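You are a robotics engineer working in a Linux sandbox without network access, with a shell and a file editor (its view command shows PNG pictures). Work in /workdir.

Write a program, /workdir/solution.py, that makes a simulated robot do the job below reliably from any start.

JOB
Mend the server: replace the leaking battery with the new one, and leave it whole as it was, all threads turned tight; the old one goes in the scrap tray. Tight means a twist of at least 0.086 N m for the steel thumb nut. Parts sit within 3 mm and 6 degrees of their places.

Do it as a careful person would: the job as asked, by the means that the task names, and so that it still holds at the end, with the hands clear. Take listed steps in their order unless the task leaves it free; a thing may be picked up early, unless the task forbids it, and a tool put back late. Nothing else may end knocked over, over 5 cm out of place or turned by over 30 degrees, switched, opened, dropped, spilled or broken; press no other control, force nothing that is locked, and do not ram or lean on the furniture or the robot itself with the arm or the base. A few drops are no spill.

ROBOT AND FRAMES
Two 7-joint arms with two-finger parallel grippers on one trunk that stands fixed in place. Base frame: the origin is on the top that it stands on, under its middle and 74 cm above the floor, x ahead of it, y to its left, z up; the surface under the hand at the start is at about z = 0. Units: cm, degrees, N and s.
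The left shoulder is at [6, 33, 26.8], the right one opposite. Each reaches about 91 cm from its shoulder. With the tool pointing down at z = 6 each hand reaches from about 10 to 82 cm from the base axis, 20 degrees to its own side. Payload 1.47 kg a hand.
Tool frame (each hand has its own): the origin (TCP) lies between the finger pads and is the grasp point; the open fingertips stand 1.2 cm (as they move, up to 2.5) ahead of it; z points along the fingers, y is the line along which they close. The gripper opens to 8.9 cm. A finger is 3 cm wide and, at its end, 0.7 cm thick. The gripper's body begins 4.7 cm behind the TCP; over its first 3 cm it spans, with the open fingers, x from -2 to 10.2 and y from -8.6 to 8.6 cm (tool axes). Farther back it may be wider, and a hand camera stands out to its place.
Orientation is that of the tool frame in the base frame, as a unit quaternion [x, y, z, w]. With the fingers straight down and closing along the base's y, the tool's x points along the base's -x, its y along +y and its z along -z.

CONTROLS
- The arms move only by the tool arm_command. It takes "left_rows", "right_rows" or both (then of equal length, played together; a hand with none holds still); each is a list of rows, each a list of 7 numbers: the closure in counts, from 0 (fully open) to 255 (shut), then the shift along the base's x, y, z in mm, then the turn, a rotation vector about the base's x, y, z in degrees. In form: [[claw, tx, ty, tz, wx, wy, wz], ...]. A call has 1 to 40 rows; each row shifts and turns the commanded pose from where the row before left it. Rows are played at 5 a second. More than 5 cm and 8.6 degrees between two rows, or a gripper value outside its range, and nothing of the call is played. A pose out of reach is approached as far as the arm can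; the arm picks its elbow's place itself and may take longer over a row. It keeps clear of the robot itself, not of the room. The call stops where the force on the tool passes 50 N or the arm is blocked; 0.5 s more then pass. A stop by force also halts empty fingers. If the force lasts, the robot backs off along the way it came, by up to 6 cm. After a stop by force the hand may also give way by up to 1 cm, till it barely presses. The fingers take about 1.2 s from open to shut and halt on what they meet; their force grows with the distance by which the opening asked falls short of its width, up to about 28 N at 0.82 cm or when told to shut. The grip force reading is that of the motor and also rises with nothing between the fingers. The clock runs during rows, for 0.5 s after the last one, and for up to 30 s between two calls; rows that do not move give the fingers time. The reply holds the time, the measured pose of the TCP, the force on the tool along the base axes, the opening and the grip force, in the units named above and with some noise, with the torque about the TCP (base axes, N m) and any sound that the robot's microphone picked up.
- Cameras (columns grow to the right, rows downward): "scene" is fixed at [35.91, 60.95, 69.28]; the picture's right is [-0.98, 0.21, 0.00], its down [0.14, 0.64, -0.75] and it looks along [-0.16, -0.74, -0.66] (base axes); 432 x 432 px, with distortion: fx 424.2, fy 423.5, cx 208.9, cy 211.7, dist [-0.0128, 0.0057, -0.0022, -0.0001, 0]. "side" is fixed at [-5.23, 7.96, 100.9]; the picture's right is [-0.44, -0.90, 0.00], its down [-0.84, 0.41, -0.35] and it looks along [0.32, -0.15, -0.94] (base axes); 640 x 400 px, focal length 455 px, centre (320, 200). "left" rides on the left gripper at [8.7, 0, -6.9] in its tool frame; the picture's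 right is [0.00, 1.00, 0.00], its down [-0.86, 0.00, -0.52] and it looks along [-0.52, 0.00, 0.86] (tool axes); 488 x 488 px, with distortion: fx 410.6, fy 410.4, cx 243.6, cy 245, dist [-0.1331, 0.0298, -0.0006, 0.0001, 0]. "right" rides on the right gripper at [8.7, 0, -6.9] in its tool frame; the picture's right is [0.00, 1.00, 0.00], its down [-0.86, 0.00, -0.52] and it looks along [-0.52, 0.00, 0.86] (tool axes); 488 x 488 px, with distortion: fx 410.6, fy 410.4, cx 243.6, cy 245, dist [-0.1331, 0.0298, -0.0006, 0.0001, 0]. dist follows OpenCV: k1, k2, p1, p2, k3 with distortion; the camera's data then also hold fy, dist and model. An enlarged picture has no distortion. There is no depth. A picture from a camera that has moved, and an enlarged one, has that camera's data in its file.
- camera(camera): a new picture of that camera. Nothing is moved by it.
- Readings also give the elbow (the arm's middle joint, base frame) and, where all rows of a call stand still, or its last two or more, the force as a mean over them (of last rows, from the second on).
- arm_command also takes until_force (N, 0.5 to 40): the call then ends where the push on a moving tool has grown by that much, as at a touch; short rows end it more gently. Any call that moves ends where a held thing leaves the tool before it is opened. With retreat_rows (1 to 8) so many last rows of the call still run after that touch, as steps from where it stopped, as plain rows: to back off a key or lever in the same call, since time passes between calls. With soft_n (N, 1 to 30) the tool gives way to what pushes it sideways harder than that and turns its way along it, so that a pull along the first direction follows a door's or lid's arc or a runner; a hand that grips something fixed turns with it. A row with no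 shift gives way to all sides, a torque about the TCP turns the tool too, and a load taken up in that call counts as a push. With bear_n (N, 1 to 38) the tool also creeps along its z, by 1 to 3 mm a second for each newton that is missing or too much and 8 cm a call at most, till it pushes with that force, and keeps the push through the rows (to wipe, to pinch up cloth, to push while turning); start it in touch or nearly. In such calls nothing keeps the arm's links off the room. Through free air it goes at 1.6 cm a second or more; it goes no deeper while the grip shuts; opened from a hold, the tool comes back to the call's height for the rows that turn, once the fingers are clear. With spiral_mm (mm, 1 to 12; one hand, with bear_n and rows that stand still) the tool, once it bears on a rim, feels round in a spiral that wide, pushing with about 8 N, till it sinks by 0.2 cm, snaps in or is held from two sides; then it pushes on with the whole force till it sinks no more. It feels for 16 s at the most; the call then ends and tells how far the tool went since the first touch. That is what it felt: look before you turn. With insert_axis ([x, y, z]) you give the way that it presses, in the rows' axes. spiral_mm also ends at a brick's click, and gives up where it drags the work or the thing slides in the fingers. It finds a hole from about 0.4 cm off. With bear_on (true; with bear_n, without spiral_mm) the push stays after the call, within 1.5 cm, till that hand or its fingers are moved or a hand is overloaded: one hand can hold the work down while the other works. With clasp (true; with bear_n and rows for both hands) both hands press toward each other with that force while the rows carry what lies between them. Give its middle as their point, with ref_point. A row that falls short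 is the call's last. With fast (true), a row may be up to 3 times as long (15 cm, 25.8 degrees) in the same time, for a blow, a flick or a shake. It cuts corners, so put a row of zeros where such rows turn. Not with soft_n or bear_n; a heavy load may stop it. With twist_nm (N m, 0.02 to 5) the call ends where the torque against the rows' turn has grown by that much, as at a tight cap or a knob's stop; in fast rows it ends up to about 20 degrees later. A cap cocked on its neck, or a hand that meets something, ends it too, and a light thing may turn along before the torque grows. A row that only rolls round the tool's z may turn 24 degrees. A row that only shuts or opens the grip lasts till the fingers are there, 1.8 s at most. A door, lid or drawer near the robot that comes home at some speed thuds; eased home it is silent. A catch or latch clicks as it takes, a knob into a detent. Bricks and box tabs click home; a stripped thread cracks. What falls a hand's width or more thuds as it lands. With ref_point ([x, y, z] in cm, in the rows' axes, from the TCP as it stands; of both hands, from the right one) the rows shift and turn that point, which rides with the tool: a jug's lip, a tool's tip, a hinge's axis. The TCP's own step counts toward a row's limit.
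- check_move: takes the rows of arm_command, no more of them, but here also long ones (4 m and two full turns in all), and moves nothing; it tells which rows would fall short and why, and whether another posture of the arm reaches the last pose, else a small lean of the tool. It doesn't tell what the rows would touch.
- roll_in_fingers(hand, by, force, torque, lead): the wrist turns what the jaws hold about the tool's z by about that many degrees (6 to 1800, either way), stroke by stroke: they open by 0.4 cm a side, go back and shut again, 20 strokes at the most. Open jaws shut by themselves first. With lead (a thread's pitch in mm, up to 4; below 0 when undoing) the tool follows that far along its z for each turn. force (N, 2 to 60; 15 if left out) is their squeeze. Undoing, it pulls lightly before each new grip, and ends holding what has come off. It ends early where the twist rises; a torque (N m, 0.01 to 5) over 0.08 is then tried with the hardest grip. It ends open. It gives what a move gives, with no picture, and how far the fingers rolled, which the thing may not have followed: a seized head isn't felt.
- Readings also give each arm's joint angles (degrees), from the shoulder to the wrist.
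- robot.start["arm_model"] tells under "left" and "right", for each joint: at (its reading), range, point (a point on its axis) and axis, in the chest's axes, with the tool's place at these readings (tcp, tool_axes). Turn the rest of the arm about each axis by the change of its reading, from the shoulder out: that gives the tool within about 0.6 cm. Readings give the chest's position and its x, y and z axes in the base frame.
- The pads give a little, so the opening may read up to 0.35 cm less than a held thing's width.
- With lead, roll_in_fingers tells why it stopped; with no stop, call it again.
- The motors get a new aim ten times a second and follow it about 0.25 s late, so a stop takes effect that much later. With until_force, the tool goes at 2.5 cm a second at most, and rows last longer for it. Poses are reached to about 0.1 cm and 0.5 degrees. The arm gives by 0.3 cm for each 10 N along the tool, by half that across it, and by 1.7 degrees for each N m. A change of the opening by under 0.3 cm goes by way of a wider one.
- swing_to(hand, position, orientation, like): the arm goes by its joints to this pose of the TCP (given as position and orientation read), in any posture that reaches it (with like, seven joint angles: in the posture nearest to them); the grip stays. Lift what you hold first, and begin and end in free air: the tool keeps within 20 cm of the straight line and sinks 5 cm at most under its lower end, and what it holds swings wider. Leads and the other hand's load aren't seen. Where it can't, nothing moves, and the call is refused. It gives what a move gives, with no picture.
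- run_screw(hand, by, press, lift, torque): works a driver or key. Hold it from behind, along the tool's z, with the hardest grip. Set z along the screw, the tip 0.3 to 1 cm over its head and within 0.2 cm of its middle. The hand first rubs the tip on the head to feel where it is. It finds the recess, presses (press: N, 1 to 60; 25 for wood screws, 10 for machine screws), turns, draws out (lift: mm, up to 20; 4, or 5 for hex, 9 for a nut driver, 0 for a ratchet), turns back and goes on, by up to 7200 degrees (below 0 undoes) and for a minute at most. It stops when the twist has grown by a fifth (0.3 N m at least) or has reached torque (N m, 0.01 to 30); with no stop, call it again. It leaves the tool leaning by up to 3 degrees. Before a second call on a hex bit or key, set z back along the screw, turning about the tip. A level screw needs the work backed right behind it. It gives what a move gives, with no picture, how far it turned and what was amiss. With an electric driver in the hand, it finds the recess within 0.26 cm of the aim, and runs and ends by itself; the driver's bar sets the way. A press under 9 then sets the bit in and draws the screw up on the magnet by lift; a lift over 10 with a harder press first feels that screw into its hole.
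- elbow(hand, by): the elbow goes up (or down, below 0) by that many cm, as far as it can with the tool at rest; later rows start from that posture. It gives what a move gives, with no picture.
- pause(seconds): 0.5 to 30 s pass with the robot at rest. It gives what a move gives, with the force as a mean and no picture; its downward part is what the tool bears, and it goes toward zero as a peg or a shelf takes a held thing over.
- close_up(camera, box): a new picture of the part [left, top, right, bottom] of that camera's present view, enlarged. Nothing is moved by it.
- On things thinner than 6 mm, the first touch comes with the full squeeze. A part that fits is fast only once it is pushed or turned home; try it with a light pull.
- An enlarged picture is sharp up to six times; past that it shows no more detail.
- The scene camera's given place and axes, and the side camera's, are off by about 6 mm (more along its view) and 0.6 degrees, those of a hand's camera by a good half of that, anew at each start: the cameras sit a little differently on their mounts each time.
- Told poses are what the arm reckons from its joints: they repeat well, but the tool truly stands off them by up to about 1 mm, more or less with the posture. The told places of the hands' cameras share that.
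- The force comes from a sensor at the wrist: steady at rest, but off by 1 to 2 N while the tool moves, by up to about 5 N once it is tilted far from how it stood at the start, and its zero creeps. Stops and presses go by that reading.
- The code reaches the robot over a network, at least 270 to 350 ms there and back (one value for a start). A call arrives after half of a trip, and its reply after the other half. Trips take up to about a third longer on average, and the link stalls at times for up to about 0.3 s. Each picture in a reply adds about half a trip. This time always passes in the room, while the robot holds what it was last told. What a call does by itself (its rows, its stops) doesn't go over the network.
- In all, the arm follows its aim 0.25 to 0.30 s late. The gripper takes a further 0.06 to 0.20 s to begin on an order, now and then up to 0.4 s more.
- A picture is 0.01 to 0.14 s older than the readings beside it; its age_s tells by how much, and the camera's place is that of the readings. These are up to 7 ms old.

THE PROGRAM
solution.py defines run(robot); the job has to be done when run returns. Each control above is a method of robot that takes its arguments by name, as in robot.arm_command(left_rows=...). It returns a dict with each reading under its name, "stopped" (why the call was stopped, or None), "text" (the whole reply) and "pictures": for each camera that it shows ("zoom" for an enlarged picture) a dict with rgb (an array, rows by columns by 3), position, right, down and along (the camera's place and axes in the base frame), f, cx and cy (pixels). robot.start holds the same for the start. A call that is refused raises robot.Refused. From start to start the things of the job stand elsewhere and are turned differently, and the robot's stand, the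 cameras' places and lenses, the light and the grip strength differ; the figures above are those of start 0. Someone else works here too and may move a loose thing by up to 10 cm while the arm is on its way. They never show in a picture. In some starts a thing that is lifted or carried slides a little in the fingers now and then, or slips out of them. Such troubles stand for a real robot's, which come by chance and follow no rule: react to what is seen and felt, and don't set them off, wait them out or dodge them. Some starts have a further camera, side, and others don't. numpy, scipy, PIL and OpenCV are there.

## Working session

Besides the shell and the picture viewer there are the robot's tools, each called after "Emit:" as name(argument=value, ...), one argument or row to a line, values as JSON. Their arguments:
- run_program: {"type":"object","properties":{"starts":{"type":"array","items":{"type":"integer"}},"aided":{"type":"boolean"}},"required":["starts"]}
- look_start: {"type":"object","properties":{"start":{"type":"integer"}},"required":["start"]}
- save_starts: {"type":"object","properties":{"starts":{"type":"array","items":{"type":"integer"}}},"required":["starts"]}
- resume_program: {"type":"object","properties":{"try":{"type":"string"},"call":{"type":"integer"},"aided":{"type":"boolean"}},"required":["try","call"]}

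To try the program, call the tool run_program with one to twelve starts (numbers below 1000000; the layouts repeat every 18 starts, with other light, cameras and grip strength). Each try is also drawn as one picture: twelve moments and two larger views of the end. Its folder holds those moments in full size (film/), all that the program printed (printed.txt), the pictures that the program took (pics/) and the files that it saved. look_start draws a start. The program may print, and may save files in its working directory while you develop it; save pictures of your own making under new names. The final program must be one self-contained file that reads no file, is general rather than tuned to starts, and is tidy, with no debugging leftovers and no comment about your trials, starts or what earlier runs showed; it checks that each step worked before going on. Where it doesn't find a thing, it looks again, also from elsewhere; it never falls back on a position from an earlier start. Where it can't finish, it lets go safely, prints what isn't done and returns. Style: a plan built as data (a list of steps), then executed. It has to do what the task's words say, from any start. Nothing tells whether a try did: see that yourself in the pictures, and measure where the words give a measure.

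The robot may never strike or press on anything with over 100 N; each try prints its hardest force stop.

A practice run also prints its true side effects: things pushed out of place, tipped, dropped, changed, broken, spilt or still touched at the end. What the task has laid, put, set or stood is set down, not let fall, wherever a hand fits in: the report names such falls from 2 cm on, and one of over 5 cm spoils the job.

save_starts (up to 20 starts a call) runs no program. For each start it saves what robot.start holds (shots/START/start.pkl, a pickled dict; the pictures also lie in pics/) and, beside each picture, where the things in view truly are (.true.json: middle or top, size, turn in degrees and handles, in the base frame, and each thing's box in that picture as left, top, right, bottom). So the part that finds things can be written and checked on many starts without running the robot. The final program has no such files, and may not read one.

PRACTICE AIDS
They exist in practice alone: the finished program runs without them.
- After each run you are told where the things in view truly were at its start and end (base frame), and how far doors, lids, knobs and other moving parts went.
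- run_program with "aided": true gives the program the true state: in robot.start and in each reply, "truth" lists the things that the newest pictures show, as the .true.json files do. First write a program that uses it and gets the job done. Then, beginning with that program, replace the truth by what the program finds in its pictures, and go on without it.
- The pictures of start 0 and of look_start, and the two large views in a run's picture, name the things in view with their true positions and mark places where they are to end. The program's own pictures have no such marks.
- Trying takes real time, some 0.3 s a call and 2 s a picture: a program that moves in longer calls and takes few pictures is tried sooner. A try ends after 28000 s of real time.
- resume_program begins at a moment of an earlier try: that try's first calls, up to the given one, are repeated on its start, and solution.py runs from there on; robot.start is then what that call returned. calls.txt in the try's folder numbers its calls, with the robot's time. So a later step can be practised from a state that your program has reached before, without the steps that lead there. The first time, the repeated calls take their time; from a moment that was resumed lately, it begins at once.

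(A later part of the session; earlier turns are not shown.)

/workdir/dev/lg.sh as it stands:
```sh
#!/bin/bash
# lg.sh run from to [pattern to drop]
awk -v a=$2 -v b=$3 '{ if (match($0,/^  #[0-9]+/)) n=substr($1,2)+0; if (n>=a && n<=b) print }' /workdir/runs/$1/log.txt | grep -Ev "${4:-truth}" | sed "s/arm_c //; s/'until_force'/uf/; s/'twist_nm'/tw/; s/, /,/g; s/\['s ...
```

Emit:
run_program(
  starts=[254,256,258,263,264,267,252,257,259,261,266,269],
  aided=true,
)

```text
start 254: the program ran to its end; ended at 1599 s after 840 calls; force stops 0; side effects: none; picture: runs/047_start254/film.png
truly, at the start (base frame, cm): server base middle [17.4, 11.0, 4.4], turned -142.0 degrees; new battery middle [30.2, 9.7, 1.0], turned -100.0 degrees; main board middle [17.4, 11.0, 4.9], turned -142.0 degrees; server cover middle [17.4, 11.0, 5.7], turned -142.0 degrees; steel thumb nut middle [21.8, 14.4, 8.5], turned -142.0 degrees; steel thumb nut middle [13.1, 7.6, 8.5], turned -142.0 degrees; leaking battery middle [17.4, 11.0, 2.0], turned -142.0 degrees; scrap tray top [21.4, -26.1, 0.3], turned 31.0 degrees; server leaflet middle [56.4, -4.8, 13.3], turned -83.0 degrees; coffee mug middle [47.0, 47.0, 4.8], turned 168.0 degrees
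truly, at the end (base frame, cm): server base middle [16.9, 11.4, 4.4], turned -140.0 degrees; new battery middle [16.8, 11.4, 2.0], turned -140.0 degrees; main board middle [16.9, 11.4, 4.9], turned -141.0 degrees; server cover middle [16.9, 11.3, 5.7], turned -140.0 degrees; steel thumb nut middle [21.1, 14.9, 8.5], turned 64.0 degrees; steel thumb nut middle [12.6, 7.9, 8.5], turned 67.0 degrees; leaking battery middle [17.7, -27.8, 1.4], turned -121.0 degrees; scrap tray top [17.7, -27.8, 0.3], turned 30.0 degrees; server leaflet middle [56.4, -4.8, 13.3], turned -83.0 degrees
pushed scrap tray [ 17.6 -27.8   1.4] r 12.7
The server is mended.
setbacks: ['#109 the left arm did not get there', '#548 the drive board is not where it was'] cpu 66 wall 1843

start 256: the program ran to its end; ended at 1532 s after 762 calls; force stops 0; side effects: none; picture: runs/047_start256/film.png
truly, at the start (base frame, cm): server base middle [26.2, -25.9, 4.4], turned -73.0 degrees; new battery middle [9.4, -18.7, 1.0], turned 9.0 degrees; server cover middle [26.2, -25.9, 5.7], turned -73.0 degrees; steel thumb nut middle [24.6, -20.6, 8.5], turned -73.0 degrees; steel thumb nut middle [27.8, -31.2, 8.5], turned -73.0 degrees; scrap tray top [16.5, -48.8, 0.3], turned -6.0 degrees; box file middle [59.5, -75.0, 18.0], turned -90.0 degrees; server leaflet middle [52.1, -25.7, 13.3], turned -106.0 degrees; scrap tray middle [16.5, -48.8, 1.5], turned -6.0 degrees; coffee mug middle [42.1, 22.0, 4.8], turned 168.0 degrees
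truly, at the end (base frame, cm): server base middle [26.1, -25.9, 4.4], turned -72.0 degrees; new battery middle [2.2, -17.7, 1.0], turned 6.0 degrees; battery clamp middle [26.0, -8.0, 1.4], turned -120.0 degrees; main board middle [12.1, -8.0, 1.1], turned -120.0 degrees; drive board middle [38.0, -6.0, 0.8], turned -90.0 degrees; server cover middle [26.0, 4.0, 4.7], turned 0.0 degrees; steel thumb nut middle [32.0, -11.9, 0.7], turned 148.0 degrees; steel thumb nut middle [18.0, -11.9, 0.7], turned 119.0 degrees; coffee mug middle [42.1, 22.0, 4.8], turned 168.0 degrees; server leaflet middle [52.1, -25.7, 13.3], turned -106.0 degrees
pushed new battery [  8.2 -22.6   0.9] r 10.6
pushed scrap tray [ 14.9 -46.8   1.4] r 16.4
Stopped: the new battery is nowhere to be seen. Not done: put in the new battery; put back the battery clamp; put back the main board; put back the drive board; put back the cover; screw the left nut on tight; screw the right nut on tight; take the hands clear.
setbacks: ['#439 the leaking battery is not where it was', '#535 the right arm cannot reach there', '#543 the right arm cannot reach there', '#551 the right arm cannot reach there', '#559 the right arm cannot reach there', '#565 the right arm cannot reach there', '#601 the right arm cannot reach there', '#676 the new battery is nowhere to be seen', '#758 the new battery is nowhere to be seen'] cpu 208 wall 1781

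start 258: the program ran to its end; ended at 1291 s after 657 calls; force stops 0; side effects: none; picture: runs/047_start258/film.png
truly, at the start (base frame, cm): server base middle [31.3, 13.9, 4.4], turned -50.0 degrees; new battery middle [12.0, 6.1, 1.0], turned -144.0 degrees; server cover middle [31.3, 13.9, 5.7], turned -50.0 degrees; steel thumb nut middle [27.8, 18.1, 8.5], turned -50.0 degrees; steel thumb nut middle [34.9, 9.7, 8.5], turned -50.0 degrees; scrap tray top [22.0, -24.1, 0.3], turned -26.0 degrees; server leaflet middle [52.6, 3.2, 13.3], turned -84.0 degrees; coffee mug middle [47.1, 47.0, 4.8], turned 168.0 degrees
truly, at the end (base frame, cm): server base middle [31.3, 13.9, 4.4], turned -49.0 degrees; new battery middle [12.0, 6.1, 1.0], turned -144.0 degrees; battery clamp middle [24.0, 29.9, 1.4], turned -120.0 degrees; main board middle [42.0, 35.8, 1.1], turned -30.0 degrees; drive board middle [17.9, -0.1, 0.8], turned 30.0 degrees; server cover middle [25.9, -14.1, 4.7], turned -30.0 degrees; steel thumb nut middle [33.9, -2.2, 0.7], turned -34.0 degrees; steel thumb nut middle [34.0, 29.9, 0.7], turned -111.0 degrees; leaking battery middle [28.1, 44.0, 1.0], turned 0.0 degrees; scrap tray top [14.3, -28.5, 0.3], turned -40.0 degrees; server leaflet middle [52.6, 3.2, 13.3], turned -84.0 degrees
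pushed scrap tray [ 14.4 -28.5   1.5] r 9.5
Stopped: the left arm cannot reach there. Not done: put the leaking battery in the scrap tray; put in the new battery; put back the battery clamp; put back the main board; put back the drive board; put back the cover; screw the left nut on tight; screw the right nut on tight; take the hands clear.
setbacks: ['#106 the left arm did not get there', '#116 the left arm did not get there', '#292 the drive board slipped out of the fingers', '#458 the leaking battery slipped out of the fingers', '#529 the left hand met something', '#556 the left arm cannot reach there', '#565 the left arm cannot reach there', '#574 the left arm cannot reach there', '#583 the left arm cannot reach there', '#592 the left arm cannot reach there', '#601 the left arm cannot reach there'] cpu 108 wall 1545

start 263: the program ran to its end; ended at 2023 s after 1099 calls; force stops 0; side effects: none; picture: runs/047_start263/film.png
truly, at the start (base frame, cm): server base middle [21.5, -36.3, 4.4], turned -95.0 degrees; new battery middle [9.9, -50.8, 1.0], turned 177.0 degrees; main board middle [21.5, -36.3, 4.9], turned -95.0 degrees; server cover middle [21.5, -36.3, 5.7], turned -95.0 degrees; steel thumb nut middle [22.0, -30.9, 8.5], turned -95.0 degrees; steel thumb nut middle [21.0, -41.8, 8.5], turned -95.0 degrees; leaking battery middle [21.5, -36.3, 2.0], turned -95.0 degrees; scrap tray top [28.7, -56.6, 0.3], turned 9.0 degrees; coffee mug middle [47.1, 7.0, 4.8], turned 168.0 degrees; scrap tray middle [28.7, -56.6, 1.5], turned 9.0 degrees
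truly, at the end (base frame, cm): server base middle [21.7, -36.0, 4.4], turned -97.0 degrees; new battery middle [21.8, -36.0, 2.0], turned -97.0 degrees; main board middle [21.8, -36.0, 4.9], turned -97.0 degrees; server cover middle [21.7, -35.9, 5.7], turned -96.0 degrees; steel thumb nut middle [22.4, -30.5, 8.5], turned 6.0 degrees; steel thumb nut middle [21.1, -41.5, 8.5], turned 159.0 degrees; leaking battery middle [29.1, -59.8, 2.3], turned -168.0 degrees; scrap tray top [28.7, -56.9, 0.3], turned 10.0 degrees; coffee mug middle [47.1, 7.0, 4.8], turned 168.0 degrees
pushed new battery [  9.8 -50.4   0.9] r 17.8
The server is mended.
setbacks: ['#52 the scrap tray is nowhere to be seen', '#124 the right hand has no room round the server', '#179 the scrap tray is nowhere to be seen', '#346 the right hand has no room to turn the left nut', '#567 the right arm cannot reach there', '#600 the right arm did not get there', '#621 the leaking battery slipped out of the fingers', '#749 the main board is not where it was'] cpu 72 wall 2299

start 264: the program ran to its end; ended at 1596 s after 851 calls; force stops 0; side effects: none; picture: runs/047_start264/film.png
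truly, at the start (base frame, cm): server base middle [12.4, -12.7, 4.4], turned -58.0 degrees; new battery middle [30.4, -22.6, 1.0], turned 76.0 degrees; server cover middle [12.4, -12.7, 5.7], turned -58.0 degrees; steel thumb nut middle [9.5, -8.0, 8.5], turned -58.0 degrees; steel thumb nut middle [15.2, -17.4, 8.5], turned -58.0 degrees; scrap tray top [23.3, -38.4, 0.3], turned -14.0 degrees; scrap tray middle [23.3, -38.4, 1.5], turned -14.0 degrees; server leaflet middle [52.7, -17.1, 13.3], turned -107.0 degrees; box file middle [64.5, -70.0, 18.0], turned -90.0 degrees; coffee mug middle [47.0, 27.0, 4.8], turned 168.0 degrees
truly, at the end (base frame, cm): server base middle [12.4, -12.8, 4.4], turned -59.0 degrees; new battery middle [12.5, -12.8, 2.0], turned -59.0 degrees; server cover middle [12.4, -12.8, 5.7], turned -59.0 degrees; steel thumb nut middle [9.6, -8.1, 8.5], turned 92.0 degrees; steel thumb nut middle [15.3, -17.5, 8.5], turned 151.0 degrees; leaking battery middle [20.0, -37.2, 1.4], turned -16.0 degrees; scrap tray top [19.6, -37.3, 0.3], turned -17.0 degrees; server leaflet middle [52.7, -17.1, 13.3], turned -107.0 degrees; coffee mug middle [47.0, 27.0, 4.8], turned 168.0 degrees
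pushed scrap tray [ 20.1 -37.5   1.4] r 14.8
The server is mended.
setbacks: ['#402 the right arm cannot reach there', '#409 the right arm cannot reach there', '#416 the right arm cannot reach there', '#438 the leaking battery is not where it was'] cpu 45 wall 1843

start 267: the program ran to its end; ended at 1691 s after 961 calls; force stops 0; side effects: none; picture: runs/047_start267/film.png
truly, at the start (base frame, cm): server base middle [22.8, -21.6, 4.4], turned -78.0 degrees; new battery middle [21.1, -37.0, 1.0], turned -17.0 degrees; server cover middle [22.8, -21.6, 5.7], turned -78.0 degrees; steel thumb nut middle [21.6, -16.2, 8.5], turned -78.0 degrees; steel thumb nut middle [24.0, -26.9, 8.5], turned -78.0 degrees; server leaflet middle [48.4, -19.3, 13.3], turned -102.0 degrees; coffee mug middle [47.1, 17.0, 4.8], turned 168.0 degrees; scrap tray middle [14.9, -51.8, 1.5], turned -28.0 degrees
truly, at the end (base frame, cm): server base middle [23.0, -20.7, 4.4], turned -79.0 degrees; new battery middle [23.0, -20.8, 2.0], turned -79.0 degrees; server cover middle [23.0, -20.6, 5.7], turned -79.0 degrees; steel thumb nut middle [21.9, -15.3, 8.5], turned 139.0 degrees; steel thumb nut middle [24.0, -26.1, 8.5], turned 125.0 degrees; leaking battery middle [14.8, -51.8, 1.4], turned 152.0 degrees; scrap tray top [14.9, -51.8, 0.3], turned -28.0 degrees; coffee mug middle [47.1, 17.0, 4.8], turned 168.0 degrees; server leaflet middle [48.4, -19.3, 13.3], turned -102.0 degrees
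pushed new battery [ 21.7 -41.5   0.9] r 17.8
The server is mended.
setbacks: ['#137 the right hand has no room round the server', '#167 the right hand has no room round the server', '#255 the right arm did not get there', '#742 the left nut slipped out of the fingers'] cpu 68 wall 1994

start 252: the program ran to its end; ended at 1245 s after 683 calls; force stops 0; side effects: none; picture: runs/047_start252/film.png
truly, at the start (base frame, cm): server base middle [16.5, -2.4, 4.4], turned -122.0 degrees; new battery middle [34.8, -3.1, 1.0], turned 162.0 degrees; main board middle [16.5, -2.4, 4.9], turned -122.0 degrees; server cover middle [16.5, -2.4, 5.7], turned -122.0 degrees; steel thumb nut middle [19.4, 2.3, 8.5], turned -122.0 degrees; steel thumb nut middle [13.6, -7.1, 8.5], turned -122.0 degrees; leaking battery middle [16.5, -2.4, 2.0], turned -122.0 degrees; scrap tray top [27.4, -28.9, 0.3], turned -9.0 degrees; server leaflet middle [60.4, 0.4, 13.3], turned -95.0 degrees; scrap tray middle [27.4, -28.9, 1.5], turned -9.0 degrees; box file middle [64.5, -60.0, 18.0], turned -90.0 degrees; coffee mug middle [47.1, 37.0, 4.8], turned 168.0 degrees
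truly, at the end (base frame, cm): server base middle [16.3, -2.8, 4.4], turned -121.0 degrees; new battery middle [16.3, -2.8, 2.0], turned -121.0 degrees; main board middle [16.4, -2.8, 4.9], turned -121.0 degrees; server cover middle [16.4, -2.9, 5.7], turned -121.0 degrees; steel thumb nut middle [19.2, 1.9, 8.5], turned 77.0 degrees; steel thumb nut middle [13.5, -7.5, 8.5], turned 103.0 degrees; leaking battery middle [27.5, -29.0, 1.4], turned -9.0 degrees; scrap tray top [27.4, -28.9, 0.3], turned -9.0 degrees; server leaflet middle [60.4, 0.4, 13.3], turned -95.0 degrees
The server is mended.
setbacks: [] cpu 27 wall 1590

start 257: the program ran to its end; ended at 1510 s after 728 calls; force stops 0; side effects: none; picture: runs/047_start257/film.png
truly, at the start (base frame, cm): new battery middle [16.1, -8.8, 1.0], turned -55.0 degrees; server cover middle [11.2, 13.3, 5.7], turned -120.0 degrees; steel thumb nut middle [14.0, 18.0, 8.5], turned -120.0 degrees; steel thumb nut middle [8.5, 8.5, 8.5], turned -120.0 degrees; scrap tray top [29.5, 15.4, 0.3], turned 135.0 degrees; server leaflet middle [60.9, 3.2, 13.3], turned -89.0 degrees; coffee mug middle [47.0, 52.0, 4.8], turned 168.0 degrees; scrap tray middle [29.5, 15.4, 1.5], turned 135.0 degrees
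truly, at the end (base frame, cm): server base middle [9.7, 13.7, 4.4], turned -121.0 degrees; new battery middle [9.7, 13.7, 2.0], turned -121.0 degrees; server cover middle [9.7, 13.7, 5.7], turned -121.0 degrees; steel thumb nut middle [12.6, 18.5, 8.5], turned 42.0 degrees; steel thumb nut middle [15.9, -0.4, 0.7], turned 71.0 degrees; leaking battery middle [29.3, 15.4, 1.4], turned -45.0 degrees; scrap tray top [29.5, 15.4, 0.3], turned 135.0 degrees; server leaflet middle [60.9, 3.2, 13.3], turned -89.0 degrees; scrap tray middle [29.5, 15.4, 1.5], turned 135.0 degrees
Stopped: the left hand has no room to turn the right nut. Not done: screw the right nut on tight; take the hands clear.
setbacks: ['#333 the left arm cannot reach there', '#708 the left hand has no room to turn the right nut', '#709 the left hand has no room to turn the right nut', '#710 the left hand has no room to turn the right nut', '#711 the left hand has no room to turn the right nut', '#712 the left hand has no room to turn the right nut', '#713 the left hand has no room to turn the right nut', '#714 the left hand has no room to turn the right nut', '#715 the left hand has no room to turn the right nut'] cpu 178 wall 1964

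start 259: the program ran to its end; ended at 1433 s after 738 calls; force stops 0; side effects: none; picture: runs/047_start259/film.png
truly, at the start (base frame, cm): server base middle [27.2, 17.0, 4.4], turned -143.0 degrees; new battery middle [24.7, -2.7, 1.0], turned -42.0 degrees; main board middle [27.2, 17.0, 4.9], turned -143.0 degrees; server cover middle [27.2, 17.0, 5.7], turned -143.0 degrees; steel thumb nut middle [31.5, 20.4, 8.5], turned -143.0 degrees; steel thumb nut middle [22.8, 13.7, 8.5], turned -143.0 degrees; scrap tray top [16.6, -15.8, 0.3], turned 10.0 degrees; server leaflet middle [51.9, 13.0, 13.3], turned -76.0 degrees; coffee mug middle [47.1, 52.0, 4.8], turned 168.0 degrees
truly, at the end (base frame, cm): server base middle [26.6, 16.6, 4.4], turned -143.0 degrees; new battery middle [26.6, 16.6, 2.0], turned -143.0 degrees; main board middle [26.6, 16.6, 4.9], turned -144.0 degrees; server cover middle [26.6, 16.6, 5.7], turned -144.0 degrees; steel thumb nut middle [31.0, 19.9, 8.5], turned -12.0 degrees; steel thumb nut middle [22.2, 13.3, 8.5], turned 58.0 degrees; leaking battery middle [16.7, -15.9, 1.4], turned 10.0 degrees; scrap tray top [16.6, -15.8, 0.3], turned 10.0 degrees; server leaflet middle [51.9, 13.0, 13.3], turned -76.0 degrees; scrap tray middle [16.6, -15.8, 1.5], turned 10.0 degrees
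The server is mended.
setbacks: ['#396 the left arm cannot reach there', '#562 the thread has not taken the left nut'] cpu 28 wall 1757

start 261: the program ran to its end; ended at 1799 s after 955 calls; force stops 0; side effects: none; picture: runs/047_start261/film.png
truly, at the start (base frame, cm): server base middle [31.7, 22.6, 4.4], turned -78.0 degrees; new battery middle [21.7, 9.7, 1.0], turned 83.0 degrees; server cover middle [31.7, 22.6, 5.7], turned -78.0 degrees; steel thumb nut middle [30.6, 28.0, 8.5], turned -78.0 degrees; steel thumb nut middle [32.8, 17.2, 8.5], turned -78.0 degrees; scrap tray top [16.0, -15.5, 0.3], turned -37.0 degrees; server leaflet middle [52.6, 15.7, 13.3], turned -96.0 degrees; coffee mug middle [47.0, 57.0, 4.8], turned 168.0 degrees
truly, at the end (base frame, cm): server base middle [31.2, 21.8, 4.4], turned -73.0 degrees; new battery middle [31.1, 21.7, 2.0], turned -73.0 degrees; server cover middle [31.2, 21.7, 5.7], turned -72.0 degrees; steel thumb nut middle [29.5, 27.0, 8.5], turned 126.0 degrees; steel thumb nut middle [32.8, 16.5, 8.5], turned 43.0 degrees; scrap tray top [16.0, -15.5, 0.3], turned -37.0 degrees; server leaflet middle [52.6, 15.7, 13.3], turned -96.0 degrees; scrap tray middle [16.0, -15.5, 1.5], turned -37.0 degrees
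The server is mended.
setbacks: ['#217 the drive board slipped out of the fingers', '#565 the drive board slipped out of the fingers', '#768 the right nut is not where it was'] cpu 106 wall 2044

start 266: the program ran to its end; ended at 1350 s after 714 calls; force stops 0; side effects: none; picture: runs/047_start266/film.png
truly, at the start (base frame, cm): server base middle [24.8, 15.7, 4.4], turned -86.0 degrees; new battery middle [34.3, -1.2, 1.0], turned 92.0 degrees; main board middle [24.8, 15.7, 4.9], turned -86.0 degrees; server cover middle [24.8, 15.7, 5.7], turned -86.0 degrees; steel thumb nut middle [24.5, 21.2, 8.5], turned -86.0 degrees; steel thumb nut middle [25.2, 10.2, 8.5], turned -86.0 degrees; scrap tray top [24.1, -24.8, 0.3], turned -27.0 degrees; server leaflet middle [51.0, 1.6, 13.3], turned -92.0 degrees; coffee mug middle [47.1, 47.0, 4.8], turned 168.0 degrees; scrap tray middle [24.1, -24.8, 1.5], turned -27.0 degrees
truly, at the end (base frame, cm): server base middle [24.9, 15.4, 4.4], turned -86.0 degrees; new battery middle [24.9, 15.4, 2.0], turned -86.0 degrees; main board middle [24.9, 15.4, 4.9], turned -86.0 degrees; drive board middle [24.9, 15.4, 6.8], turned -86.0 degrees; server cover middle [24.9, 15.4, 5.7], turned -86.0 degrees; steel thumb nut middle [24.6, 20.9, 8.5], turned 129.0 degrees; steel thumb nut middle [25.3, 9.9, 8.5], turned 122.0 degrees; leaking battery middle [24.3, -24.8, 1.4], turned -27.0 degrees; scrap tray top [24.1, -24.8, 0.3], turned -27.0 degrees; server leaflet middle [51.0, 1.6, 13.3], turned -92.0 degrees; scrap tray middle [24.1, -24.8, 1.5], turned -27.0 degrees
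The server is mended.
setbacks: [] cpu 28 wall 1575

start 269: the program ran to its end; ended at 1318 s after 721 calls; force stops 0; side effects: none; picture: runs/047_start269/film.png
truly, at the start (base frame, cm): server base middle [24.6, 24.0, 4.4], turned -63.0 degrees; new battery middle [30.0, 3.0, 1.0], turned 116.0 degrees; main board middle [24.6, 24.0, 4.9], turned -63.0 degrees; server cover middle [24.6, 24.0, 5.7], turned -63.0 degrees; steel thumb nut middle [22.1, 28.9, 8.5], turned -63.0 degrees; steel thumb nut middle [27.2, 19.1, 8.5], turned -63.0 degrees; scrap tray top [18.2, -14.8, 0.3], turned -36.0 degrees; coffee mug middle [47.0, 57.0, 4.8], turned 168.0 degrees; server leaflet middle [61.4, 19.2, 13.3], turned -93.0 degrees; scrap tray middle [18.2, -14.8, 1.5], turned -36.0 degrees; pen pot middle [71.5, 58.0, 4.9], turned -90.0 degrees
truly, at the end (base frame, cm): server base middle [25.0, 23.6, 4.4], turned -66.0 degrees; new battery middle [25.0, 23.5, 2.0], turned -66.0 degrees; main board middle [24.9, 23.5, 4.9], turned -66.0 degrees; server cover middle [24.9, 23.5, 5.7], turned -66.0 degrees; steel thumb nut middle [22.7, 28.6, 8.5], turned 34.0 degrees; steel thumb nut middle [27.2, 18.5, 8.5], turned 137.0 degrees; leaking battery middle [18.6, -15.0, 1.4], turned 144.0 degrees; scrap tray top [18.2, -14.8, 0.3], turned -36.0 degrees; scrap tray middle [18.2, -14.8, 1.5], turned -36.0 degrees; server leaflet middle [61.4, 19.2, 13.3], turned -93.0 degrees
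The server is mended.
setbacks: [] cpu 30 wall 1624
```

```bash
cd /workdir/dev; P='sightings|truth|camer|fit|colour_sh'; W=210 ./lg.sh 047_start257 694 712 "$P" | head -50; grep -E "take_hold|adopt|STEP" ../runs/047_start257/log.txt | cut -c1-100 | head -24
```

```text
  #694 t1315 l 6 {uf: 9.0} <25.99 -6.67 4.88 y60.0 T179.7> w 8.79 F [-0.3,0.7,-0.2] Tz 0.02 q [49,14,14,134,-6,33,127] el [13,23,54]  
 > grasp right nut G2.1E
  #696 t1318 l 1  <25.99 -6.67 4.88 y60.0 T179.7> w 3.53 F [0.1,0.5,-0.3] Tz 0.02 q [49,14,14,134,-6,33,127] el [13,23,54]  
  #698 t1320 l 5  <25.88 -6.56 5.26 y58.3 T179.7> w 3.53 F [0.2,0.6,-0.2] Tz 0.03 q [48,13,15,134,-6,34,126] el [13,24,54]  
  #700 t1322 l 3 {uf: 9.0} <25.89 -6.61 4.36 y58.3 T179.7> w 3.53 F [0.0,0.7,-0.2] Tz 0.02 q [49,14,14,134,-6,32,126] el [13,23,54]  
  #701 t1323 l 2 {uf: 9.0} <25.97 -6.55 4.33 y58.3 T179.7> w 3.53 F [0.0,0.4,-0.3] Tz 0.03 q [49,14,14,134,-6,32,126] el [13,23,54]  
  #702 t1324 l 1  <25.96 -6.56 4.33 y58.3 T179.7> w 3.53 F [0.0,0.5,-0.2] Tz 0.03 q [49,14,14,134,-6,32,126] el [13,23,54]  
  #703 t1326 l 5 {uf: 6.0} <25.96 -6.53 2.76 y58.3 T179.7> w 3.53 F [0.2,0.7,-0.1] Tz 0.03 q [49,17,14,134,-8,30,127] el [14,22,53]  
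  #704 t1328 l 1  <25.91 -6.58 2.77 y58.3 T179.7> w 2.2 F [-0.1,0.4,0.1] Tz 0.03 q [49,17,14,134,-8,30,127] el [14,22,53]  
  #706 t1330 l 3 {uf: 5} <25.95 -6.55 4.27 y58.3 T179.7> w 2.2 F [0.2,0.6,-0.7] Tz 0.02 q [49,14,14,134,-6,32,126] el [13,23,54]  
 = lifts -> True 
!! SETBACK the left hand has no room to turn the right nut
 > recover the left hand has no room to turn the right nut
  #709 t1332 l 2 {uf: 5} <25.95 -6.57 4.27 y58.3 T179.7> w 2.2 F [0.2,0.9,-0.7] Tz 0.01 q [49,14,14,134,-6,32,126] el [13,23,54]  
 = lifts -> True 
 = choose right nut -> 31.40 False leftN G2.1E <6.87 9.05 7.83 y29.3 t-0.0,-0.1> True 
 = choose right nut -> 31.40 False leftN G2.1E <6.87 9.05 7.83 y29.3 t-0.0,-0.1> True (20.6s)
!! SETBACK the left hand has no room to turn the right nut
 > recover the left hand has no room to turn the right nut
  #710 t1354 l 2 {uf: 5} <25.95 -6.57 4.27 y58.3 T179.7> w 2.2 F [0.2,0.8,-0.6] Tz 0.03 q [49,14,14,134,-6,32,126] el [13,23,54]  
 = lifts -> True 
 = choose right nut -> 31.40 False leftN G2.1E <6.87 9.05 7.83 y29.3 t-0.0,-0.1> True 
 = choose right nut -> 31.40 False leftN G2.1E <6.87 9.05 7.83 y29.3 t-0.0,-0.1> True (19.6s)
!! SETBACK the left hand has no room to turn the right nut
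 > recover the left hand has no room to turn the right nut
  #711 t1375 l 2 {uf: 5} <25.95 -6.57 4.27 y58.3 T179.7> w 2.2 F [0.2,0.7,-0.6] Tz 0.03 q [49,14,14,134,-6,32,126] el [13,23,54]  
 = lifts -> True 
 = choose right nut -> 31.40 False leftN G2.1E <6.87 9.05 7.83 y29.3 t-0.0,-0.1> True 
 = choose right nut -> 31.40 False leftN G2.1E <6.87 9.05 7.83 y29.3 t-0.0,-0.1> True (19.9s)
!! SETBACK the left hand has no room to turn the right nut
 > recover the left hand has no room to turn the right nut
  #712 t1396 l 2 {uf: 5} <25.95 -6.57 4.27 y58.3 T179.7> w 2.2 F [0.1,0.3,-0.6] Tz 0.02 q [49,14,14,134,-6,32,126] el [13,23,54]  
 = lifts -> True 
 = choose right nut -> 31.40 False leftN G2.1E <6.87 9.05 7.83 y29.3 t-0.0,-0.1> True 
 = choose right nut -> 31.40 False leftN G2.1E <6.87 9.05 7.83 y29.3 t-0.0,-0.1> True (22.9s)
!! SETBACK the left hand has no room to turn the right nut
 > recover the left hand has no room to turn the right nut
== STEP find the server, the new battery and the scrap tray call 0
 > adopt rightN
 > adopt rightN
 > adopt leftN
 > adopt leftN
 > adopt leftN
== STEP push call 83
== STEP unscrew the left nut and lay it aside call 83
 > adopt rightN
 = take_hold left nut 1 -> 140.00 (2.9s)
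== STEP unscrew the right nut and lay it aside call 177
 > adopt leftN
 = take_hold right nut 1 -> 200.00 
== STEP lay the cover aside call 233
 > adopt leftF
== STEP lay the drive board aside call 262
 > adopt leftF
== STEP lay the main board aside call 288
 > adopt leftF
== STEP lay the battery clamp aside call 314
 > adopt leftF
== STEP put the leaking battery in the scrap tray call 344
 > adopt leftF
== STEP put in the new battery call 378
```

```bash
cd /workdir/dev; P='sightings|truth|camer|fit|colour_sh'; W=330 ./lg.sh 047_start254 107 110 "$P"; W=330 ./lg.sh 047_start258 104 107 "$P";  W=330 ./lg.sh 047_start258 115 116 "$P"; W=330 ./lg.sh 047_start267 254 255 "$P";  W=330 ./lg.sh 047_start263 599 600 "$P"
```

```text
  #107 t184 l 9 {'bear_n': 4.0} <21.36 -25.98 2.84 y0.0 T180.0> w 0.0 F [1.2,1.0,4.0] Tz -0.02 q [88,42,-15,92,14,47,67] el [8,10,45]  
  #108 t185 l 1  <21.36 -25.98 2.84 y0.0 T180.0> w 0.0 F [1.3,0.9,4.1] Tz -0.02 q [88,42,-15,92,14,48,67] el [8,10,45]  
  #109 t186 l 2  <21.28 -26.17 4.48 y0.0 T179.5> w 0.2 F [0.8,-0.5,1.9] Tz 0.0 q [88,40,-15,92,13,48,68] el [8,10,46] STOP in row 2 (left hand): the held thing left the tool; the commanded pose is now the measured one 
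!! SETBACK the left arm did not get there
 > recover the left arm did not get there
  #110 t188 l 1  <21.22 -25.92 3.98 y0.0 T180.0> w 1.2 F [0.1,0.5,-0.2] Tz 0.01 q [88,41,-15,92,13,48,68] el [8,10,46]  
  #104 t176 l 15 {'bear_n': 4.0} <20.96 -25.97 3.16 y-89.7 T150.2> w 0.19 F [-0.1,-0.2,2.4] Tz -0.05 q [74,34,7,116,53,2,-64] el [11,13,48]  
  #105 t177 l 1  <21.05 -25.97 3.14 y-89.8 T150.3> w 0.0 F [0.1,0.7,2.5] Tz -0.06 q [73,34,7,116,53,2,-64] el [11,13,48]  
  #106 t179 l 2  <21.04 -26.11 4.54 y-89.8 T149.7> w 0.19 F [1.1,-1.4,2.3] Tz -0.08 q [74,32,6,117,51,3,-62] el [11,14,49] STOP in row 2 (left hand): the held thing left the tool; the commanded pose is now the measured one 
!! SETBACK the left arm did not get there
 > recover the left arm did not get there
  #107 t180 l 1  <20.97 -25.93 4.19 y-89.8 T150.3> w 1.08 F [0.4,-0.1,-0.4] Tz -0.03 q [75,32,5,117,51,4,-62] el [11,14,49]  
  #115 t197 l 1  <21.79 -26.65 5.35 y0.2 T179.6> w 0.0 F [1.6,0.2,3.7] Tz -0.01 q [103,46,-36,89,31,55,57] el [4,9,44]  
  #116 t198 l 1  <21.58 -26.54 6.90 y0.1 T179.6> w 0.19 F [0.6,-0.5,0.1] Tz 0.0 q [103,44,-36,89,30,57,58] el [4,9,45] STOP in row 1 (left hand): the held thing left the tool; the commanded pose is now the measured one 
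!! SETBACK the left arm did not get there
 > recover the left arm did not get there
  #255 t362 r 19  <23.39 -45.61 26.06 y-120.4 T179.7> w 8.84 F [0.2,0.3,-0.1] Tz 0.0 q [-140,41,135,135,152,-78,-50] el [-4,-47,51] STOP in row 19 (right hand): the arm was blocked (arm near the robot's body); the commanded pose is now the 
!! SETBACK the right arm did not get there
 > recover the right arm did not get there
  #600 t1095 r 15  <21.31 -28.96 15.00 y-73.6 T179.4> w 8.83 F [0.6,-0.4,1.1] Tz 0.0 q [-116,34,147,157,158,-55,-58] el [3,-46,54] STOP in row 11 (right hand): the arm was blocked (arm near the robot's body); the commanded pose is now the 
!! SETBACK the right arm did not get there
 > recover the right arm did not get there
```

```bash
cd /workdir/dev; cat rp.py; cat t33.py | head -30; grep -E "inspect server|STEP" ../runs/047_start257/log.txt | cut -c1-90 | head -5; grep -E "truth" ../runs/047_start257/log.txt | grep -o "#[0-9]* truth\|('servbase[^)]*)" | paste -sd' ' | sed 's/#/\n#/g' | grep servbase | awk '{k=$4 $5; if(k!=p) print; p=k}'
```

```text
import pickle,sys,time
from util import *
import sol
from sol import *
np.set_printoptions(precision=2,suppress=True,linewidth=200)
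def load(run):
    out={}
    with open(f'/workdir/runs/{run}/views.pkl','rb') as f:
        while True:
            try: d=pickle.load(f)
            except Exception: break
            out[d['n']]=d
    casts={d['side']:d.get('cast') for d in out.values()}
    for d in out.values(): d['cast']=casts[d['side']]
    return out
class FR:
    start=start(0)
    class Refused(Exception): pass
def job(d,run=None):
    J=Job(FR);J.stance=J.stances[d['side']=='left']
    J.server.stack=[J.parts[n] for n in d['stack']]
    for n,(pl,h,u) in d['parts'].items():
        p=J.parts[n];p.place=pl;p.host=h and J.parts[h];p.undone=u
    a=J.arm;a.mount=d['mount'];a.calibrated=d['cal'];a.tool=a.aim=d['tool'];a.opening=d['opening'];a.load=d['load'] and J.parts[d['load']];a.held=d['held']
    if run: J.bench.heights,J.bench.mat=pickle.load(open(f'/workdir/runs/{run}/bench.pkl','rb'))
    return J
KIND={n:k for n,k,s in PARTS}
def view(d,load=True):
    T=d['told']
    v=View(dict(rgb=cv2.imdecode(d['rgb'],1),right=T[:3,0],down=T[:3,1],along=T[:3,2],position=T[:3,3],f=d['focal'][0],fy=d['focal'][1],cx=d['centre'][0],cy=d['centre'][1],dist=d['lens']),d['mount'],(0,0) if d.get('cast') is None else d['cast'])
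    for c in finger_corners(d['opening']): v.mask(apply(d['tool'],c),3 if d['cal'] else 20)
    if load and d['load']:
        for p in KIND[d['load']].prisms: v.mask(apply(d['tool']@d['held'],p.corners),6)
    v.n=d['n'];return v
def draw(v,items,k=1):
    o=cv2.resize(v.rgb.astype(np.uint8),None,fx=k,fy=k,interpolation=cv2.INTER_CUBIC)
    for (pose,prisms),col in zip(items,[(255,0,0),(0,255,255),(255,0,255),(255,255,0)]*5):
        for u in v.outline(pose,prisms)[2]: cv2.circle(o,tuple(int(a) for a in np.round(((u+.5)*k-.5)*16)),14,col,-1,cv2.LINE_AA,4)
    return o
def f(x):
    z=x[:3,2]*np.sign(x[2,2]);return '<%.2f %.2f %.2f y%.1f t%.1f,%.1f>'%(*x[:3,3],yaw_of(x),*np.degrees(z[:2]))
def chart(J):
    h=J.relief();o=cv2.applyColorMap((h*8).clip(0,255).astype(np.uint8),cv2.COLORMAP_JET)[...,::-1].copy();o[h==0]=(230,200,150);o[(h==0)&J.bench.mat]=(150,200,150)
    return cv2.resize(o[::-1,::-1],None,fx=2,fy=2,interpolation=cv2.INTER_NEAREST)
import re,ast
SHORT={'server':'servbase','scrap tray':'scratray','new battery':'newbatt','leaking battery':'leakbatt','battery clamp':'battclam','main board':'mainboar','drive board':'drivboar','cover':'servcove','left nut':'thumnut','right nut':'thumnut'}
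MID={'server':4.35,'scrap tray':1.5,'new battery':.96,'leaking battery':.98,'battery clamp':1.4,'main board':1.1,'drive board':.8,'cover':4.73,'left nut':.66,'right nut':.66}
def truths(run):
    out={}
    for l in open(f'/workdir/runs/{run}/log.txt'):
        m=re.match(r'  #(\d+) truth (.*)',l)
        if m: out[int(m[1])]=ast.literal_eval(m[2])
    return out
def tr(T,name,pose):
    c=[t for t in T if t[0]==SHORT[name]]
    return min(c,key=lambda t:norm(t[1]-pose[:3,3])) if c else None
from rp import *
r='042_start202';D=load(r)
d=D[max(D)]
J=job(d,r)
for a in J.arms:a.calibrated=True
p=J.spare;print(f(p.place))
class X(Exception):pass
def ad(s): 
    import inspect;l=inspect.stack()[1].frame.f_locals
    print('  drag',s.arm.side,s.flip,f(l['poses'][l['column']]),l['pull'],l['costs'].min());raise X
J.adopt=ad
for x,y,yaw in [(9.4,-25,10),(9.4,-18.7,9),(14,-30,60),(16,-35,-17),(12,-41,20),(9,-44,177),(5,-22,10),(3,-15,10),(16,31,-60),(10,23,0)]:
  p.place=upright(x,y,0,yaw);p.lost=False;print(x,y,yaw)
  g=(J.server.pose@p.seat)[None]
  for det in (False,True):
    c=J.choose(p,g,np.zeros(1),J.server,det);print('  %.1f'%c.cost,c.blocked,c.stance and (c.stance.arm.side,c.stance.flip,c.grip.width,f(p.pose@c.grip.pose),f(c.goal)))
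  try: print('  ',J.drag(p))
  except X: pass
== STEP find the server, the new battery and the scrap tray call 0
== STEP push call 83
== STEP unscrew the left nut and lay it aside call 83
 > inspect server <13.94 18.04 10.62 y-48.9 T180.0>
== STEP unscrew the right nut and lay it aside call 177
#11 truth ('servbase', [11.2, 13.3, 4.4], -120.0, 0) 
#222 truth ('servbase', [11.1, 13.3, 4.4], -120.0, 0) 
#254 truth ('servbase', [11.0, 13.3, 4.4], -120.0, 0) 
#359 truth ('servbase', [10.9, 13.3, 4.4], -120.0, 0) 
#364 truth ('servbase', [10.9, 13.4, 4.4], -120.0, 0) 
#419 truth ('servbase', [10.8, 13.4, 4.4], -121.0, 0) 
#457 truth ('servbase', [10.5, 13.5, 4.4], -121.0, 0) 
#495 truth ('servbase', [10.3, 13.6, 4.4], -121.0, 0) 
#531 truth ('servbase', [10.1, 13.6, 4.4], -121.0, 0) 
#570 truth ('servbase', [9.8, 13.6, 4.4], -122.0, 0) 
#616 truth ('servbase', [9.7, 13.7, 4.4], -121.0, 0) 
```

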